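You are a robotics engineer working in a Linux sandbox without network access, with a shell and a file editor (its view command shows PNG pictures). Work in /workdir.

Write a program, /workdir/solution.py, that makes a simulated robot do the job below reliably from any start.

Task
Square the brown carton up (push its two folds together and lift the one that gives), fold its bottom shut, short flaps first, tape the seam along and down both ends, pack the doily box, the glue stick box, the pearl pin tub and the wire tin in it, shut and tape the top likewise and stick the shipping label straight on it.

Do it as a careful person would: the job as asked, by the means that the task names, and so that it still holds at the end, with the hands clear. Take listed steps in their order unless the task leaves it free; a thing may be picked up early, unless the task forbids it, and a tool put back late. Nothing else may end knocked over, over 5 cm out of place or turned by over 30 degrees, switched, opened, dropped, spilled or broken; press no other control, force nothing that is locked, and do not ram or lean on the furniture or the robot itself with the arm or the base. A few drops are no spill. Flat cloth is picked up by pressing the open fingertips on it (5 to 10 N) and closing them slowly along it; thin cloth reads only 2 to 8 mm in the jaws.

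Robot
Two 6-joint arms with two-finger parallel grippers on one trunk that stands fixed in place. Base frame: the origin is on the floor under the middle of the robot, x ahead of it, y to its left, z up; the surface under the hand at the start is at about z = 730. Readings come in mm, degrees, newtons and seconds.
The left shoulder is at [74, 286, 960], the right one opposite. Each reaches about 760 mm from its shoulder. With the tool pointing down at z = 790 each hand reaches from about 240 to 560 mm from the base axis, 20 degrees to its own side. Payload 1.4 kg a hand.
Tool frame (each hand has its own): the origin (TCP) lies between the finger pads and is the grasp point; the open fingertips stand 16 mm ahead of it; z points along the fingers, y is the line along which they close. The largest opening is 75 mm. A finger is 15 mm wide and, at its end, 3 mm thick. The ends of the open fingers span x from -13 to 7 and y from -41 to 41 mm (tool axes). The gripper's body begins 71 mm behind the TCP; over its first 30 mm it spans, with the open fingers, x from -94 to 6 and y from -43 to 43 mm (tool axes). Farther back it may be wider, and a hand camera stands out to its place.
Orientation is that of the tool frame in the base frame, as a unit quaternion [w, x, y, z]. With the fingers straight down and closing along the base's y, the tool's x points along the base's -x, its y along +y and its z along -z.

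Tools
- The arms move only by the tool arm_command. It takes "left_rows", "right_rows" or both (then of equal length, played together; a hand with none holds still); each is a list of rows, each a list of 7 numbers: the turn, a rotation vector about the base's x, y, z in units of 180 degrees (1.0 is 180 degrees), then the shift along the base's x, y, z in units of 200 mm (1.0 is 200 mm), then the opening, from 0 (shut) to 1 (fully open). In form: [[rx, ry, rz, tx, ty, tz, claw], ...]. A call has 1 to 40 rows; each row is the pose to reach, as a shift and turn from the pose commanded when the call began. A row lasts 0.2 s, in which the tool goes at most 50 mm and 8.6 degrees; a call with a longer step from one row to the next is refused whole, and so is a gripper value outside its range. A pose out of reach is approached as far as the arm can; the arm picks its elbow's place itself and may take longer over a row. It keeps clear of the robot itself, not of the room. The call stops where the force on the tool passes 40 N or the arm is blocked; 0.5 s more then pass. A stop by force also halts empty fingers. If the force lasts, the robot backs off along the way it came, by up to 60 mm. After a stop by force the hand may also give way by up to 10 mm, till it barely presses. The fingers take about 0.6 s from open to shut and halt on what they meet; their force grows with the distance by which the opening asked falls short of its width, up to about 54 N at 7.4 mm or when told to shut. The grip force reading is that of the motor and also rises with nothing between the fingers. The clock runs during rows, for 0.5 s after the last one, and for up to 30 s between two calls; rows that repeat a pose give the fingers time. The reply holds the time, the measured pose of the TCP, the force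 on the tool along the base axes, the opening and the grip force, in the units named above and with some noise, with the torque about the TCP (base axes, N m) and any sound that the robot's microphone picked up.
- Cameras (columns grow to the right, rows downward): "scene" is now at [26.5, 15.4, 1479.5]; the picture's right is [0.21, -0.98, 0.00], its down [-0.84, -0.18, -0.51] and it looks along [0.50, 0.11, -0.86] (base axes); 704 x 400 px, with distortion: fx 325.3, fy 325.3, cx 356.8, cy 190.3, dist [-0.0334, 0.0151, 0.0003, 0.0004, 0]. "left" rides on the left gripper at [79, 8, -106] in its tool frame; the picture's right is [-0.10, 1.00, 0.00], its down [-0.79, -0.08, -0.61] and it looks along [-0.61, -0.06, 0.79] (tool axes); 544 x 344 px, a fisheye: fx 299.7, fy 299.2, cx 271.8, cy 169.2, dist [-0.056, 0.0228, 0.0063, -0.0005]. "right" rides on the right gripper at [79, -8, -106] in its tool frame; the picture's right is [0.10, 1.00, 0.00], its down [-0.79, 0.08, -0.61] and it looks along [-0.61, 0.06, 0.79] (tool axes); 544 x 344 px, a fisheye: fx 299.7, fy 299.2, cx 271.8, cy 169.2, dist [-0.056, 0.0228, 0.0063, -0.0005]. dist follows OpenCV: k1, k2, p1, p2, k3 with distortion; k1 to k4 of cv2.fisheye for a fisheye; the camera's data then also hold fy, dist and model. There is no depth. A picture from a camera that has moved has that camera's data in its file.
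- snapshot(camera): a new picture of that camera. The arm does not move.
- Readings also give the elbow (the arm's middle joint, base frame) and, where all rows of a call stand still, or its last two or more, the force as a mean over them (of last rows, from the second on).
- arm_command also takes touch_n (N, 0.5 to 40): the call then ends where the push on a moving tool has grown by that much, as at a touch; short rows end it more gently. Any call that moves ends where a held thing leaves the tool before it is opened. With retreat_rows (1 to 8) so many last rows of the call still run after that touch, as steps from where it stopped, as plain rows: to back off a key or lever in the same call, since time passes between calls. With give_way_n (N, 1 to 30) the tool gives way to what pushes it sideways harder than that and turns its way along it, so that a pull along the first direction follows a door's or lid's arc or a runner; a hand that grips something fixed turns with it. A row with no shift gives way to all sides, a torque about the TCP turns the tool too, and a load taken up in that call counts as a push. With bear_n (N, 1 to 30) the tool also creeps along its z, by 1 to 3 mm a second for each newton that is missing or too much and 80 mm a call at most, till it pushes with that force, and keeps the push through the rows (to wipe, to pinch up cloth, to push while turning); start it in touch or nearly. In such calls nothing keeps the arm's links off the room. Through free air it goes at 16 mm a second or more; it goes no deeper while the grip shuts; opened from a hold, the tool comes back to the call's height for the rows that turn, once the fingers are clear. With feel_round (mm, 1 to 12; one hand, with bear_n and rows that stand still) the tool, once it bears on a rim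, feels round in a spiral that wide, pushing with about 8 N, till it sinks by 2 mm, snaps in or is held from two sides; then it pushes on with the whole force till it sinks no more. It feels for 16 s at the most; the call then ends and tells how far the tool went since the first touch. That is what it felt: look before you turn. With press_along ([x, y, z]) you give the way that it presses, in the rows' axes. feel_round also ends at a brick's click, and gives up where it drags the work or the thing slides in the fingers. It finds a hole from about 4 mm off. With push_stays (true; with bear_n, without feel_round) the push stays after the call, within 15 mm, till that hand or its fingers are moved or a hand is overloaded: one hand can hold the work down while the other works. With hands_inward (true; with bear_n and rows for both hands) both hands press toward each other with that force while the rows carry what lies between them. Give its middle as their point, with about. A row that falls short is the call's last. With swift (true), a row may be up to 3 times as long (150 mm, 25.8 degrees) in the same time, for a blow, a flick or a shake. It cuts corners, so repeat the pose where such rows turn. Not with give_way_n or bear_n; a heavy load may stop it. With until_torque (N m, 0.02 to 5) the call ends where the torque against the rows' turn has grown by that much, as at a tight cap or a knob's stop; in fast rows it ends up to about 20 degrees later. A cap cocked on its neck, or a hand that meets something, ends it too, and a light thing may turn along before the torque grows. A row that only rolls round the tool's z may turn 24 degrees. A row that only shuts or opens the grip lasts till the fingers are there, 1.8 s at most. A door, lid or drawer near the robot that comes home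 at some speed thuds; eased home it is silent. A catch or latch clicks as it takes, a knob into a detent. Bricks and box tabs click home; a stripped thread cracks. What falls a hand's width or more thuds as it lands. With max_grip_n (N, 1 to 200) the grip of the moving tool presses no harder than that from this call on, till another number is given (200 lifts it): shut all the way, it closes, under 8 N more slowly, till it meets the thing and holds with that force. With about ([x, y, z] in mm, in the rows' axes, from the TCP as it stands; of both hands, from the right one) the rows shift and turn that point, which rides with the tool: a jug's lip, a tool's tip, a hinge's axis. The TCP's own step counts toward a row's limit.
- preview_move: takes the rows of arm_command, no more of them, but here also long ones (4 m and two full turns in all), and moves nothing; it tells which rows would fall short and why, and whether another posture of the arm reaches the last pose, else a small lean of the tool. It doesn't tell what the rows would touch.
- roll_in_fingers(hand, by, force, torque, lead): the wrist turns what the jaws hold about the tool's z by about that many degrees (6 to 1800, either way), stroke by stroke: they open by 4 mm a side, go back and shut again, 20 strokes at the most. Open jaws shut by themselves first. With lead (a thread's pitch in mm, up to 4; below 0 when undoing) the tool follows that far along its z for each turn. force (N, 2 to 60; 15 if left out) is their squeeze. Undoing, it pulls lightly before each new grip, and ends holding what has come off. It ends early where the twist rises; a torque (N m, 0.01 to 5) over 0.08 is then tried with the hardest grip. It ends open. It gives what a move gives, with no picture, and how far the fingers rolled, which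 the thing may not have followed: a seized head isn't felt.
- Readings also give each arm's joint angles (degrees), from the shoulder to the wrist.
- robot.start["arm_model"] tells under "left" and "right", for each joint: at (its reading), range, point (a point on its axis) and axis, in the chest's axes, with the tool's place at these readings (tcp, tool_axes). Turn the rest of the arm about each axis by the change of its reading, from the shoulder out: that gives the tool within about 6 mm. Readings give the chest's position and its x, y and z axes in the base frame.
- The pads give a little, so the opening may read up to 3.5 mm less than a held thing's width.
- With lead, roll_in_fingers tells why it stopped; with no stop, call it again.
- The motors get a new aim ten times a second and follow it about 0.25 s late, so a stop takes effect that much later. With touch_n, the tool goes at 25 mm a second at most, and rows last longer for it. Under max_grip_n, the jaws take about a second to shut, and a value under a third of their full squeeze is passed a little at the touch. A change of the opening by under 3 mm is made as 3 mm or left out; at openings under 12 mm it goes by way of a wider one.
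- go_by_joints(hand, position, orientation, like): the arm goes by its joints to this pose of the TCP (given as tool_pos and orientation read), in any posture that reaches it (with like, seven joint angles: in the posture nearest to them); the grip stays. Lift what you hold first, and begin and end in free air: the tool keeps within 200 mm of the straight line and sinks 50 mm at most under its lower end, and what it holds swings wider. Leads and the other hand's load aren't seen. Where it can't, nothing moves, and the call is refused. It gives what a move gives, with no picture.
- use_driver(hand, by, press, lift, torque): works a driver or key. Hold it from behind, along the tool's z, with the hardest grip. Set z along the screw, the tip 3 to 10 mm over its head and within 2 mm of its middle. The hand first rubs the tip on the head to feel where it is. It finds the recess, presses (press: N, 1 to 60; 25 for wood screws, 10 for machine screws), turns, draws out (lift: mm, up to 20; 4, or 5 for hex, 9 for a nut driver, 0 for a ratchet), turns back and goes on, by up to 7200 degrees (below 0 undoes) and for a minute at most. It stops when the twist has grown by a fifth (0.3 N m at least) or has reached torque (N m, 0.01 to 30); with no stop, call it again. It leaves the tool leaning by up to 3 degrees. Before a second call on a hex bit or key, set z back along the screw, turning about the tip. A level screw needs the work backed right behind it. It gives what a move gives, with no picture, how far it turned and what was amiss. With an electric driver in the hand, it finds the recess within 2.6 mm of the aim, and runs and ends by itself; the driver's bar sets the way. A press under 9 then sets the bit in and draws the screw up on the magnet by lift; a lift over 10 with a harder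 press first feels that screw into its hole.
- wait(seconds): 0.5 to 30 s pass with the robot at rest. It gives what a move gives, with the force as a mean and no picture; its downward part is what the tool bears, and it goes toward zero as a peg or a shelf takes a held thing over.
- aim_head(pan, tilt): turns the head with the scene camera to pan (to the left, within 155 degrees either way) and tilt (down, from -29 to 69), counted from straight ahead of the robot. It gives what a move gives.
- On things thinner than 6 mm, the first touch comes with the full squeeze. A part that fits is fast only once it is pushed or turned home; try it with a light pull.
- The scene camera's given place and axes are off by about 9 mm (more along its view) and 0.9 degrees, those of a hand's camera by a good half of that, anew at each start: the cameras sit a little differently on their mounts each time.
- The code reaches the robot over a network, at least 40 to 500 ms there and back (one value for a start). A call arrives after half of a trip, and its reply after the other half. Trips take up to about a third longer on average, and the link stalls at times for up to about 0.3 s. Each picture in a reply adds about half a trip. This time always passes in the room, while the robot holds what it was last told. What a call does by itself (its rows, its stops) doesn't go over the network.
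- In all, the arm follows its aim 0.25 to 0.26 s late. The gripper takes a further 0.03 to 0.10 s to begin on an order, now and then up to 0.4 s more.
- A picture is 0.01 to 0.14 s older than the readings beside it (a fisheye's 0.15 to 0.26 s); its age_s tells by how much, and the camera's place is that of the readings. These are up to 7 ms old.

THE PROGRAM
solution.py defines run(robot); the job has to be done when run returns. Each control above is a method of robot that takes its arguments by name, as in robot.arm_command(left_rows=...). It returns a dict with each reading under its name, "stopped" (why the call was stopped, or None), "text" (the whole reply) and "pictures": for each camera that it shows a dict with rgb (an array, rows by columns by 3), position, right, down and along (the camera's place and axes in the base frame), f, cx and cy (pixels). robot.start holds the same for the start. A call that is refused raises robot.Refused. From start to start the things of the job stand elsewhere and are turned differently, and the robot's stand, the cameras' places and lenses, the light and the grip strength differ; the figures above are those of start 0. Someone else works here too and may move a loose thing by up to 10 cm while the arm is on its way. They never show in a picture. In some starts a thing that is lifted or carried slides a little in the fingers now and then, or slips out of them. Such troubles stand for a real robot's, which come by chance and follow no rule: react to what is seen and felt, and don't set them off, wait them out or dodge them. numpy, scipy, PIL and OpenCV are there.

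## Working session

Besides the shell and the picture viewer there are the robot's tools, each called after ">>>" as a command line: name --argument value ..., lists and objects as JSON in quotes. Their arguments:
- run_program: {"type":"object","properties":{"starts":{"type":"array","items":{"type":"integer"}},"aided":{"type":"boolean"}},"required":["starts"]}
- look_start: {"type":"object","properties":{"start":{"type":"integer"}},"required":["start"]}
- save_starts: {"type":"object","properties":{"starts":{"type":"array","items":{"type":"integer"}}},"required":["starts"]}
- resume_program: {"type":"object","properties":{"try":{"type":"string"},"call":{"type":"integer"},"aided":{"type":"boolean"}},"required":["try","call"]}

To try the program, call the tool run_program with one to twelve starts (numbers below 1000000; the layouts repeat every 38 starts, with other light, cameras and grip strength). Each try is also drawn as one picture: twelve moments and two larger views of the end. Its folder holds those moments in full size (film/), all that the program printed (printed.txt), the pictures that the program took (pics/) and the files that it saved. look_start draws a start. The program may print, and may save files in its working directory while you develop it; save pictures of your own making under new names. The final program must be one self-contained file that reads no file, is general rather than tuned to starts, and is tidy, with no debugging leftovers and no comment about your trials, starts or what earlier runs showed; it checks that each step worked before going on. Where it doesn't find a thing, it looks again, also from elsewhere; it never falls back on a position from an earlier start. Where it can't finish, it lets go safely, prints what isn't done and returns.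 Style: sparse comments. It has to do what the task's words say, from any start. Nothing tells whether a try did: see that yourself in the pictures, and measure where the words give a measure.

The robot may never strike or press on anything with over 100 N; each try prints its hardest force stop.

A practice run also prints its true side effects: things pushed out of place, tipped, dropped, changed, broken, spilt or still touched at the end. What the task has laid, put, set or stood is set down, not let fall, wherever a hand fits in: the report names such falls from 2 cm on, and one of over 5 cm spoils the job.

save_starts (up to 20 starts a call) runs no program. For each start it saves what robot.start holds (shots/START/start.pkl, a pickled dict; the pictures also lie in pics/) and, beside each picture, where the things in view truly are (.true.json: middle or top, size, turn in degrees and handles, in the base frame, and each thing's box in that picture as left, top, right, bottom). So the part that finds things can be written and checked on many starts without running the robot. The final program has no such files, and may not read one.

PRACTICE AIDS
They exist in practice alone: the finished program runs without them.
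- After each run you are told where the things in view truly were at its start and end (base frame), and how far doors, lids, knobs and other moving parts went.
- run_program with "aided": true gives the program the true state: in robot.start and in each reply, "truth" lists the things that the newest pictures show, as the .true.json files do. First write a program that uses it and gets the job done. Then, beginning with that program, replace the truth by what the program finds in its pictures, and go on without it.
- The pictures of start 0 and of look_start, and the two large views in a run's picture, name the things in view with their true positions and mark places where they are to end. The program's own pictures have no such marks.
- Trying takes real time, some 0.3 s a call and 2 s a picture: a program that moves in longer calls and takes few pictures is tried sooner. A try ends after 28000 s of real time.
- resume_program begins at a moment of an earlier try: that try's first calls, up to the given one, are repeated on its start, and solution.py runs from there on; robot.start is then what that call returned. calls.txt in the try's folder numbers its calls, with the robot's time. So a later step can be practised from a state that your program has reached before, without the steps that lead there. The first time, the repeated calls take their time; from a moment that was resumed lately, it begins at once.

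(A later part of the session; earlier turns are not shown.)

```bash
cd /workdir/dev; cat eyes.py
```

```text
from shapes import *

HOME = {'left': (vec(280, 410, 1000), down(0, 15)), 'right': (vec(270, -440, 1000), down(0, 15))}
AHEAD = (0, 60)
ARM_SPREAD = vec(1.2, 0.6, 1, 3, 2, 2, 9, 9, 4, 0.5, 0.5, 1)
LENS_SPREAD = {'scene': vec(9, 9, 12, 0.9, 0.9, 0.9), 'left': vec(5, 5, 6, 0.5, 0.5, 0.5), 'right': vec(5, 5, 6, 0.5, 0.5, 0.5)}
POSTURES = {
    'left': ((350, 140, 890, 20, -25, -40), (260, -90, 870, 10, 10, -45), (250, -90, 950, -5, 5, -20),
             (300, 90, 850, -60, 30, 0), (370, -120, 850, -80, 50, -10), (380, 140, 870, -80, 25, -15),
             (410, 30, 870, -85, -20, 40), (380, 20, 860, -65, 55, 30)),
    'right': ((360, -110, 850, 35, 55, 25), (330, -210, 880, 30, 10, 25), (260, 150, 920, -45, 35, 45),
              (280, 20, 920, -20, -15, 40), (250, -30, 970, -40, -15, 5), (260, -230, 940, -45, 15, 45),
              (400, -50, 860, -30, 50, 0), (330, -240, 940, 40, 0, -45))}
OPEN, SPRUNG, SHUT = (0, 0, 0, 0), (90, 90, 50, 50), (90, 90, 90, 90)


def place(x):
    return vec(x[0], x[1], TABLE), float(x[2])


def apart(a, b, period=360):
    """Between two places: the distance and the turn."""
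    return vec(np.linalg.norm((a[0] - b[0])[:2]), abs(wrap(a[1] - b[1], period)))


class Eyes:
    def __init__(self, rig):
        self.rig = rig
        self.head = None
        self.tints = {}
        self.places, self.doubted = {}, {}
        self.bare = self.extent = np.ones(GRID.shape[:2], bool)
        self.backdrop = False  # where the head's usual picture is brown without the carton

    def view(self, name):
        cam = self.rig.snap(name)
        if name not in self.tints:
            self.tints[name] = table_tint([cam])
        return View(cam, self.tints[name], self.backdrop if name == 'scene' and self.head == AHEAD else False)

    def look(self, way=AHEAD):
        if way != self.head:
            self.head = way
            self.rig.state = self.rig.robot.aim_head(pan=float(way[0]), tilt=float(way[1]))
        return self.view('scene')

    def on_table(self, points):
        return (room_in(~self.extent)[cells(points)] < 25) & (points[..., 0] > 130)

    def blocks(self, *but):
        return np.vstack([prisms(name, *at) for name, at in self.places.items() if name not in but])

    def map_table(self, view):
        """Finds where the table is bare and how far it extends."""
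        bare = cv2.morphologyEx((view.plan(view.table) > 0.5).astype(np.uint8), cv2.MORPH_OPEN, np.ones((3, 3)))
        _, patch = cv2.connectedComponents(bare)
        middle = np.bincount(patch[(np.abs(GRID[..., :2] - (450, -50)) < (170, 350)).all(2) & (bare > 0)])
        self.bare = np.isin(patch, np.flatnonzero(middle > 150))
        hull = cv2.convexHull(cv2.findNonZero(self.bare.astype(np.uint8)))
        self.extent = cv2.fillConvexPoly(np.zeros_like(bare), hull, 1) > 0

    def find_poster(self, view):
        """The largest pale patch on the table; its long near edge is the poster's foot."""
        brown = cv2.dilate((view.share('card') > 0.3).astype(np.uint8), np.ones((3, 3)))
        own = cv2.convexHull(view.cam.project(footprint(prisms(FLAT, *self.places[FLAT]) + (0, 0, 0, 50, 50, 0, 0))).astype(np.int32))
        self.backdrop = cv2.fillConvexPoly(brown, own, 0) > 0
        pale = view.plan((view.light > 0.8 * view.level) & ~view.table & (np.linalg.norm(view.tint, axis=2) < 0.36)) > 0.5
        pale = cv2.morphologyEx((pale & (room_in(self.extent) > 8)).astype(np.uint8), cv2.MORPH_OPEN, np.ones((3, 3)))
        count, patch, stats, _ = cv2.connectedComponentsWithStats(pale)
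        if count > 1 and stats[1:, 4].max() * CELL ** 2 > 15000:
            pts = GRID[patch == 1 + stats[1:, 4].argmax()]
            depth = {yaw: pts @ heading(yaw) - np.percentile(pts @ heading(yaw), 1) for yaw in range(-55, 56)}
            yaw = max(depth, key=lambda yaw: np.sum(np.abs(depth[yaw]) < 8))
            u, v = axes(yaw)
            foot = pts[np.abs(depth[yaw] - 6) < 10]
            self.places[POSTER] = u * (foot @ u).min() + v * ((foot @ v).min() + (foot @ v).max()) / 2 + Z * TABLE, yaw

    def note(self, view, name):
        """Looks for a thing in a picture and keeps its place."""
        worth, x = view.locate(name, self.on_table)
        if worth > (0.5 if name == GUN else 0.62):
            self.places[name] = place(x)
            return True
        return False

    def survey(self, names):
        view = self.look()
        self.map_table(view)
        for name in names:
            if name == POSTER:
                self.find_poster(view)
            elif not self.note(view, name):
                self.find(name)

    def find(self, name):
        """With the head first, then with the hands' cameras from above."""
        for way in (AHEAD, (30, 55), (-30, 55)):
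            if self.note(self.look(way), name):
                return self.places[name]
        for h, side in (('left', 1), ('right', -1))[::1 if name in (DOILIES, GLUE, LABEL) else -1]:
            for x, y, yaw, pitch in ((420, 280, 0, 5), (470, 130, -20, 0), (330, 300, 0, -25)):
                self.rig.follow({h: [(*self.rig.eased(h, vec(x, y * side, 1030), down(yaw * side, pitch)), 75)]}, step=45)
                if found := self.note(self.view(h), name):
                    break
            self.rig.follow({h: [HOME[h]]}, step=45)
            if found:
                return self.places[name]
        raise Stuck(f"the {name} can't be found")

    def confirm(self, h, name, trust=0.6):
        """Checks with a hand's camera that a thing is still at its place, and corrects that a little."""
        view = self.view(h)
        c, yaw = self.places[name]
        x = view.refine(name, [vec(*c[:2], yaw)])
        right, wrong, area = view.cover(placed(name, x)[:2 if name == LABEL else None])
        shift, turned = apart(place(x), (c, yaw))
        if right < 0.12 * area or wrong > 0.3 * right or shift > 16 or turned > 10:
            before, self.doubted[name] = self.doubted.get(name), (c, yaw)
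            if before and max(apart(before, (c, yaw), 180)) < 6:  # the head has since seen it there again
                return c, yaw
            raise Upset(f'the {name} has moved')
        self.places[name] = place(vec(*c[:2], yaw) * (1 - trust) + x * trust)
        return self.places[name]

    def calibrate(self):
        """Pictures of the flat carton from many postures tell where the hands and cameras truly are."""
        rig = self.rig
        c, yaw = self.find(FLAT)
        cams = [self.look(way).cam for way in ((-25, 55), (20, 66), AHEAD)]
        shift = np.clip(c + 70 * heading(yaw) - (380, -80, TABLE), (-5, -70, 0), (50, 60, 0))
        for h in HANDS:
            own = []
            for posture in POSTURES[h]:
                with suppress(Short):
                    rig.move(h, *rig.eased(h, posture[:3] + shift, down(*posture[3:]), 4), 75, step=45, spin=8)
                own.append(rig.snap(h))
            rig.follow({h: [HOME[h]]}, step=45, spin=8)
            self.tints[h] = table_tint(own)
            cams += [View(cam, self.tints[h]).cam for cam in own]
        if max(apart(self.find(FLAT), (c, yaw))) > 4:
            raise Upset('the carton has moved')
        self.solve(cams, c, yaw)

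    def solve(self, cams, c, yaw):
        rig = self.rig
        names = ('scene', *HANDS)
        spread = np.concatenate([vec(30, 30, 10), *(LENS_SPREAD[n] for n in names), ARM_SPREAD, ARM_SPREAD])

        def split(x):
            return dict(zip(names, x[3:21].reshape(3, 6))), dict(zip(HANDS, x[21:].reshape(2, 12)))

        def model(x):
            lens, arm = split(x)
            return (lying(c + vec(*x[:2], 0), yaw + x[2], 2.1),
                    [rig.viewpoint(cam, lens[cam.name], arm.get(cam.name)) for cam in cams])

        x, share = fit(cams, model, np.zeros(45), lambda x: x / spread, (80, 55, 35, 20, 12, 6, 3, 3))
        if share < 0.25:
            raise Upset("the pictures of the carton don't agree")
        rig.lens_error, arm = split(x)
        for h in HANDS:
            rig.kin[h].error = arm[h]
            rig.aim[h] = rig.kin[h].true(*rig.order[h])
        return x, share

    def carton(self, shape, guesses, loose=(), view=None):
        """Fits shape(c, yaw, skew, further values) to the head's picture.

        guesses: (c, yaw, skew) to begin from; loose: the further values as they are expected.
        Returns c, yaw, skew, these values and how well the outline agrees (0 to 1).
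        """
        view = view or self.look()

        def model(x):
            return [('card', corners(shape(*place(x), x[3], *([x[4:]] if len(loose) else []))))]

        def cost(x):
            return np.sum((x[4:] - loose) ** 2) / 60 + 50 * max(0, 2 - x[3])

        starts = [vec(*c[:2], yaw, skew, *loose) for c, yaw, skew in guesses]
        x = view.match(model, starts, (8, 8, 5, 6) + (0,) * len(loose), cost)
        if len(loose):
            x = view.match(model, [x], (2, 2, 1, 2) + (8,) * len(loose), cost)
        pts = model(x)[0][1]
        right, wrong, area = view.inside('card', pts)
        middle = pts.mean(0)
        spill = view.inside('card', middle + (pts - middle) * 1.15)[0] - right
        there = right > 0.25 * area and self.on_table(middle)
        return *place(x), x[3], x[4:], 1 - (wrong + spill) / (0.2 * area) if there else 0.0

    def expect(self, shape, c, yaw, skew, slack=12):
        """Checks, with the hands already near, that the carton is still at its place."""
        view = self.look()
        x = view.match(lambda x: [('card', corners(shape(*place(x), skew)))], [vec(*c[:2], yaw)], (6, 6, 3),
                       lambda x: 2 * np.hypot(*(x[:2] - c[:2])) + 2 * abs(x[2] - yaw))
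        if (apart(place(x), (c, yaw)) > vec(slack, slack / 1.5)).any():
            raise Upset('the carton has moved')
        return x
```

```bash
cd /workdir/dev; cat job.py
```

```text
from eyes import *

SIDE = {'left': -1, 'right': 1}
SQUARING = vec(380, -20, TABLE), -88.0
# Where the carton stands for its bottom, halfway through its turn, for packing and for its top.
BENCH, HALFWAY, PACKING, FINISH = (vec(x, y, TABLE) for x, y in ((405, -56), (436, -30), (355, 0), (436, -52)))
YAW = -45.0


def fold_poses(c, yaw, gap):
    """Fingertips at the flat carton's two folds."""
    u = heading(yaw)
    return {'left': (c - u * (LENGTH / 2 + 11 + gap), down(yaw + 90, 0, -35)),
            'right': (c + u * (LENGTH / 2 + WIDTH + 11 + gap), down(yaw + 90, 0, 30))}


def clamp_poses(middle, yaw, swing, gap):
    """Fingertips on the end walls: the hands' poses and the tips' places."""
    u = heading(yaw)
    T = turn(u, swing)
    R = {'left': T @ turn(u, -50) @ down(yaw + 90, 0, -30), 'right': T @ down(yaw, -8)}
    tip = {h: middle + u * SIDE[h] * (LENGTH / 2 + BOARD + gap) for h in HANDS}
    return {h: (tip[h] - R[h] @ corner, R[h], tip[h]) for h, corner in (('left', vec(0, -3, 16)), ('right', vec(7, 0, 16)))}


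def under(poses, height):
    """Prisms under those parts of the hands that come lower than this."""
    balls = hand_balls(10)
    return np.array([(x, y, 0, 2 * r, 2 * r, r, 99) for p, R, *_ in poses
                     for (x, y, z), r in zip(p + balls[:, :3] @ R.T, balls[:, 3]) if z - r < TABLE + height + 8]).reshape(-1, 7)


def squaring_zone(c, yaw, height):
    return np.vstack([prisms(FLAT, c, yaw), under([(p + Z * 16, R) for p, R in fold_poses(c, yaw, 24).values()], height)])


def turning_zone():
    v = heading(YAW + 90)
    return np.vstack([prisms(CARTON, c, YAW) for c in (BENCH, HALFWAY + v * 5, HALFWAY - v * 40, PACKING, FINISH)])


class Hands:
    def __init__(self, rig, eyes):
        self.rig, self.eyes = rig, eyes

    def press(self, h, p, R, force, at=None):
        return self.rig.kin[h].pressing(p, R, force, at)

    def touch_down(self, h, depth=45):
        """Lowers a hand until it touches; returns the TCP's place there."""
        self.rig.shift(h, -Z * depth, step=4, touch_n=6)
        return self.rig.pose(h)[0]

    def bear(self, h, force):
        """Raises or lowers a hand that rests on something till it presses about so hard; returns by how much."""
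        total = 0.0
        for _ in range(6):
            self.rig.wait(0.5)
            step = float(np.clip((self.rig.force(h)[2] - force) / 3.5, -3, 4))
            if abs(step) < 0.8:
                break
            self.rig.shift(h, Z * step)
            total += step
        return total

    def home(self, *hands):
        rig = self.rig
        paths = {}
        for h in hands or HANDS:
            p, R = rig.aim[h]
            if np.linalg.norm(p - HOME[h][0]) > 5:
                paths[h] = [rig.eased(h, p + Z * max(0, 1000 - p[2]), R), HOME[h]]
        if paths:
            rig.follow(paths, step=45, spin=8)

    def arrive(self, goals, above=55):
        self.rig.follow({h: [(*self.rig.eased(h, p + Z * above, R), jaws), (p + Z * 25, R), (p, R)]
                         for h, (p, R, jaws) in goals.items()})


class Folder(Hands):
    def slide_flat(self, c, yaw, goal, goal_yaw):
        rig = self.rig
        R = {h: down((yaw + goal_yaw) / 4 + 45, 0, SIDE[h] * 20) for h in HANDS}
        along = {'left': -45, 'right': 185}
        u, v = axes(yaw)
        across = {h: float(np.clip((300 - (c + u * along[h])[0]) / v[0], 10, 90)) for h in HANDS}

        def spot(h, t):
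            u, v = axes(yaw + (goal_yaw - yaw) * t)
            return c + (goal - c) * t + u * along[h] + v * across[h]

        rig.follow({h: [(*rig.eased(h, spot(h, 0) + Z * 150, R[h]), 0), (spot(h, 0) + Z * 48, R[h])] for h in HANDS}, step=40)
        self.eyes.expect(lying, c, yaw, 2, 20)
        z = {h: self.touch_down(h)[2] - TABLE for h in HANDS}
        paths = {h: [] for h in HANDS}
        for t in [0, 0, *np.linspace(0, 1, 14), 1]:
            for h in HANDS:
                way = spot(h, 1) - spot(h, 0)
                drag = 2.5 * min(1, t * 4) * way / max(15, np.linalg.norm(way))
                paths[h].append(self.press(h, spot(h, t) + Z * z[h], R[h], drag - Z * 5))
        rig.follow(paths)
        rig.follow({h: [(rig.pose(h)[0] + Z * dz, R[h]) for dz in (0, 30)] for h in HANDS})

    def square_up(self, c, yaw):
        """Pushes the folds together, and the one that rises over till the carton stays square."""
        rig = self.rig
        u = heading(yaw)
        R = {h: pose[1] for h, pose in fold_poses(c, yaw, 0).items()}
        jaws = {'left': 0, 'right': 10}

        def beside(h, gap, up):
            return fold_poses(c, yaw, gap)[h][0] + Z * up

        rig.follow({h: [(*rig.eased(h, beside(h, 24, 110), R[h]), jaws[h]), (beside(h, 24, 38), R[h])] for h in HANDS}, step=40)
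        self.eyes.expect(lying, c, yaw, 2)
        z = {h: self.touch_down(h)[2] - TABLE for h in HANDS}
        rig.follow({h: [self.press(h, beside(h, gap, z[h]), R[h], -u * SIDE[h] * push - Z * 2.5)
                        for gap, push in ((24, 0), (16, 2), (0, 4), (0, 7), (0, 9))] for h in HANDS}, step=6)
        a, b = (rig.pose(h)[0] for h in HANDS)
        hinge = b - WIDTH * tilted(u, Z, 2)

        def arc(plan):
            push = [f * tilted(u, Z, 0.6 * (t - 2)) for t, f in plan]
            rig.follow({'left': [self.press('left', a, R['left'], u * np.dot(f, u) - Z * 2.5) for f in push],
                        'right': [self.press('right', hinge + WIDTH * tilted(u, Z, t), R['right'], -f)
                                  for (t, _), f in zip(plan, push)]})

        arc([(2, 13), (3, 16), (5, 17), (8, 17), (12, 17), (16, 16), (20, 15), (25, 14), (30, 12), (35, 11), (40, 10)])
        if np.dot(rig.pose('right')[0] - rig.pose('left')[0] - (b - a), u) > -15:
            raise Upset("the carton's fold didn't rise")
        arc([(t, np.interp(t, (40, 60, 90), (10, 7, 5))) for t in range(45, 91, 5)])
        hinge += u * np.dot(rig.pose('left')[0] - a, u)
        a = rig.pose('left')[0]
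        rig.follow({'left': [(a - u * back + Z * up, R['left']) for back, up in ((12, 8), (35, 80), (170, 200))]})
        rig.follow({'right': [self.press('right', hinge + WIDTH * tilted(u, Z, t), R['right'], -Z * 3) for t in range(94, 135, 4)]})
        rig.wait(1)
        rig.follow({'right': [(hinge + WIDTH * tilted(u, Z, t) + 4 * tilted(u, Z, t - 90), R['right']) for t in range(130, 79, -5)]})
        rig.shift('right', Z * 60 + u * 30)

    def stand_up(self, c, yaw, level, goal, check):
        """Lifts the lying carton by its near upper flap and stands it on its far end, with the upper hinges at this level."""
        rig = self.rig
        start = c + heading(yaw + 90) * (level - HEIGHT / 2)
        end = goal - heading(YAW + 90) * (WIDTH / 2 + BOARD)

        def hold(tilt, slack=0, lift=0, back=0):
            u, v = axes(np.interp(tilt, (30, 85), (yaw, YAW)))
            edge = start + (end - start) * np.interp(tilt, (28, 65), (0, 1)) + Z * lift
            T = turn(u, -tilt)
            p = edge + T @ (-v * (level + 41) + Z * (WIDTH + 1.5 * BOARD) - u * 15)
            z = -T @ tilted(-v, Z, slack)
            R = frame(tilted(z, u, 24 if level == TALL else 44), np.cross(u, z))
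            return p - R[:, 2] * back, R

        p, R = hold(0, 30, 0, 75)
        rig.follow({'left': [(p + Z * 60, R, 75), (p, R)]})
        check()
        rig.move('left', *hold(0, 30))
        rig.follow({'left': [(*hold(30 * k, 30 - 30 * k), 75 - 75 * k) for k in np.linspace(0, 1, 9)]}, max_grip_n=30)
        rig.grip('left', 0, 30)
        rig.follow({'left': [hold(t, 0, np.interp(t, (30, 35, 60, 90), (15, 25, 40, 50))) for t in range(30, 91, 5)]},
                   step=20, spin=5, carrying=True)
        self.touch_down('left', 70)
        rig.grip('left', 50)
        rig.shift('left', Z * 55 - heading(YAW) * 30)

    def fold(self, h, hinge, inward, posture, last, holder, long=False, twist=0.0):
        """Pushes a flap round its hinge with a fingertip; posture(tip, deg) gives the hand's pose for that."""
        rig = self.rig
        lag = 0.0
        held, was = rig.aim[holder], rig.pose(holder)[0]
        for stage in ((-15, -5, 3, 10, 16, 22, 28), (35, 45), (*range(55, last, 12), last)):
            paths = {h: [], holder: []}
            for deg in stage:
                if long:
                    tip = inward * 49 * math.sin(math.radians(deg)) + Z * np.interp(deg, (25, 45, 60, 90), (48, 37, 27, 1))
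                else:
                    tip = np.interp(deg, (0, 65, 120), (52, 51, 48)) * tilted(Z, inward, deg)
                strength = np.interp(deg, (-5, 25, 60), (0, 9, 8) if long else (0, 6, 5))
                force = strength * tilted(inward, -Z, min(deg + (0 if long else 15), 90))
                p, R, jaws = posture(hinge + tip - 2 * tilted(inward, -Z, deg), deg)
                paths[h].append((*self.press(h, p + inward * lag * np.interp(deg, (45, 90), (1, 0.3)), R, force), jaws))
                turned = turn(Z, np.interp(deg, (3, 22), (0, twist))) @ held[1]
                paths[holder].append(self.press(holder, held[0], turned, -force * [1, 1, 0], p))
            rig.follow(paths, step=12)
            lag += np.dot(p - rig.pose(h)[0] + rig.pose(holder)[0] - was, inward)
            trace('fold', h, long, deg, round(lag), rig.pose(holder)[0] - was, rig.force(h))

    def shut(self, c, yaw, skew, level):
        """Folds the four upper flaps, whose long hinges are at this level, short flaps first."""
        rig = self.rig
        u, v = axes(yaw)
        short = {h: c + Z * (level - BOARD) + u * SIDE[h] * (LENGTH + BOARD) / 2 for h in HANDS}
        R = down(yaw + 90, 25, 6)

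        def astride_end(inward, up, jaws):
            return short['right'] - u * inward + Z * up - R[:, 2] * 16 - R[:, 1] * jaws / 2, R, jaws

        # The right short flap is creased against its wall, so that it stays down by itself.
        first = {'right': astride_end(-28, 46, 70), 'left': (short['left'] + 45 * tilted(Z, -u, 6), down(yaw + skew, 20, -6), 70)}
        rig.follow({h: [(*rig.eased(h, p + Z * 70, turned), jaws)] for h, (p, turned, jaws) in first.items()}, step=40)
        self.eyes.expect(lambda *at: upright(*at, level, OPEN), c, yaw, skew)
        self.arrive(first)
        rig.grip('left', 0)
        self.fold('right', short['right'], -u, lambda tip, deg: (tip - R[:, 2] * 16 + u * 38, R, 70), 110, 'left', twist=90 - skew)
        rig.follow({'right': [astride_end(36, -32, 50), astride_end(26, -38, 34), astride_end(16, -38, 18)]}, step=6, max_grip_n=200)
        rig.wait(1.5)
        rig.follow({'right': [astride_end(*k) for k in ((26, -38, 36), (38, -28, 56), (44, -8, 70), (44, 25, 70), (30, 95, 70))]}, step=14)
        self.arrive({'right': (c + Z * (level + 45) - v * (WIDTH + BOARD) / 2 + u * 62, down(yaw, 15), 70)})
        rig.grip('right', 0)
        rig.grip('left', 40)
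        rig.rise('left', 55)

        # The left hand straddles the far long flap: one finger folds the short flap, the other will back the carton.
        def astride_side(tip, deg):
            R = down(yaw, np.interp(deg, (30, 80), (35, 12)))
            return tip - R[:, 2] * 16 - R[:, 0] * np.interp(deg, (30, 80), (-8, 4)) + v * 50, R, 62

        self.arrive({'left': astride_side(short['left'] - u * 25 + Z * 48, 0)})
        self.fold('left', short['left'], u, astride_side, 92, 'right')
        rig.grip('right', 40)
        rig.rise('right', 60)

        along = float(np.clip(np.dot(rig.pose('left')[0] - c, u), -65, -30))
        near, far = (c + Z * level + v * side * (WIDTH + BOARD) / 2 + u * along for side in (-1, 1))

        def corner(tip, deg):
            R = down(yaw, 0, 45)
            return tip - R[:, 2] * 16 - R[:, 1] * 36, R, 72

        rig.move('right', *corner(near - v * 45 + u * 80 + Z * 115, 0))
        self.arrive({'right': corner(near - v * 32 + Z * 48, 0)}, 30)
        self.fold('right', near, v, corner, 90, 'left', long=True)
        rig.move('right', *self.press('right', *rig.pose('right'), -Z * 12 + v))
        far = far + v * np.clip(np.dot(rig.pose('left')[0] - far, v) + 29, 0, 25)
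        trace('far', np.dot(far - c, v) - (WIDTH + BOARD) / 2)

        def closed(tip, deg):
            R = down(yaw, 40)
            return tip - R[:, 2] * 16 - R[:, 0] * 4 - v * 2, R, 0

        p, held = rig.pose('left')
        rig.follow({'left': [(p, held), (p + Z * 25, down(yaw, 20)), (p + Z * 55, down(yaw, 35)),
                             (far + Z * 105 + v * 10, down(yaw, 45), 62),
                             closed(far + v * 38 + Z * 90, 0), closed(far + v * 34 + Z * 48, 0)]}, step=20)
        self.fold('left', far, -v, closed, 90, 'right', long=True)
        rig.wait(2)
        rig.follow({'left': [closed(far - v * back + Z * up, 0) for back, up in ((40, 25), (20, 55), (-10, 120))],
                    'right': [corner(near + v * back + Z * up, 0) for back, up in ((40, 25), (20, 55), (-10, 120))]}, step=14)

    def carry(self, way, check):
        """Clamps the end walls between both hands and leads them along a way of (middle, yaw, swing)."""
        rig = self.rig

        def clamp(at, gap=0.0, push=0.0, up=0.0):
            poses = clamp_poses(at[0] + Z * up, *at[1:], gap)
            return {h: (*self.press(h, p, R, -heading(at[1]) * SIDE[h] * push, tip), 0) for h, (p, R, tip) in poses.items()}

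        def go(*poses, **options):
            rig.follow({h: [p[h] for p in poses] for h in HANDS}, **options)

        def clear(at, up):
            return {h: (*rig.eased(h, *pose[:2]), pose[2]) for h, pose in clamp(at, 26, 0, up).items()}

        first, last = way[0], way[-1]
        go(clear(first, 170), step=40)
        check()
        go(clear(first, 70), clamp(first, 18), step=35)
        go(clamp(first, 0, 2.5), clamp(first, 0, 9), step=6)
        go(*(clamp(at, 0, 9) for at in way), step=12, spin=5)
        go(clamp(last, 0, 4), clamp(last), clamp(last, 20), step=8)
        go(clear(last, 70), clear(last, 170), step=35)

    def slide(self, c, yaw, goal, height, check):
        """Pushes the carton over the table, clamped at this height."""
        def swing(at):
            return np.interp(at[0], (300, 400), (12, 35))

        way = [(c + (goal - c) * t + Z * height, yaw + (YAW - yaw) * t) for t in np.linspace(0, 1, 9)]
        self.carry([(at, way_yaw, swing(at)) for at, way_yaw in way], check)

    def tip(self, c, yaw, check):
        """A quarter turn away from the robot: most of it in the air, the rest over the carton's lower edge."""
        # The axis lies nearer than the centre of mass, so that the weight helps.
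        nearer, before = 42, 105
        after, v = WIDTH / 2 + BOARD + nearer, heading(YAW + 90)
        reach, goal = math.hypot(before, after), HALFWAY - v * 20
        start, end = c - heading(yaw + 90) * nearer, goal - v * after * 0.4
        way = [(start + (end - start) * t + Z * np.interp(t, (0, 0.1, 0.5), (before, before + 25, reach + 8)),
                yaw + (YAW - yaw) * t, 70 - 64 * t) for t in np.linspace(0, 1, 11)]
        way += [(goal - v * after * back + Z * up, YAW, 6)
                for back, up in ((0.33, 0.94 * reach), (0.16, 0.85 * reach), (0, after + 4), (0, after - 5))]
        self.carry(way, check)
```

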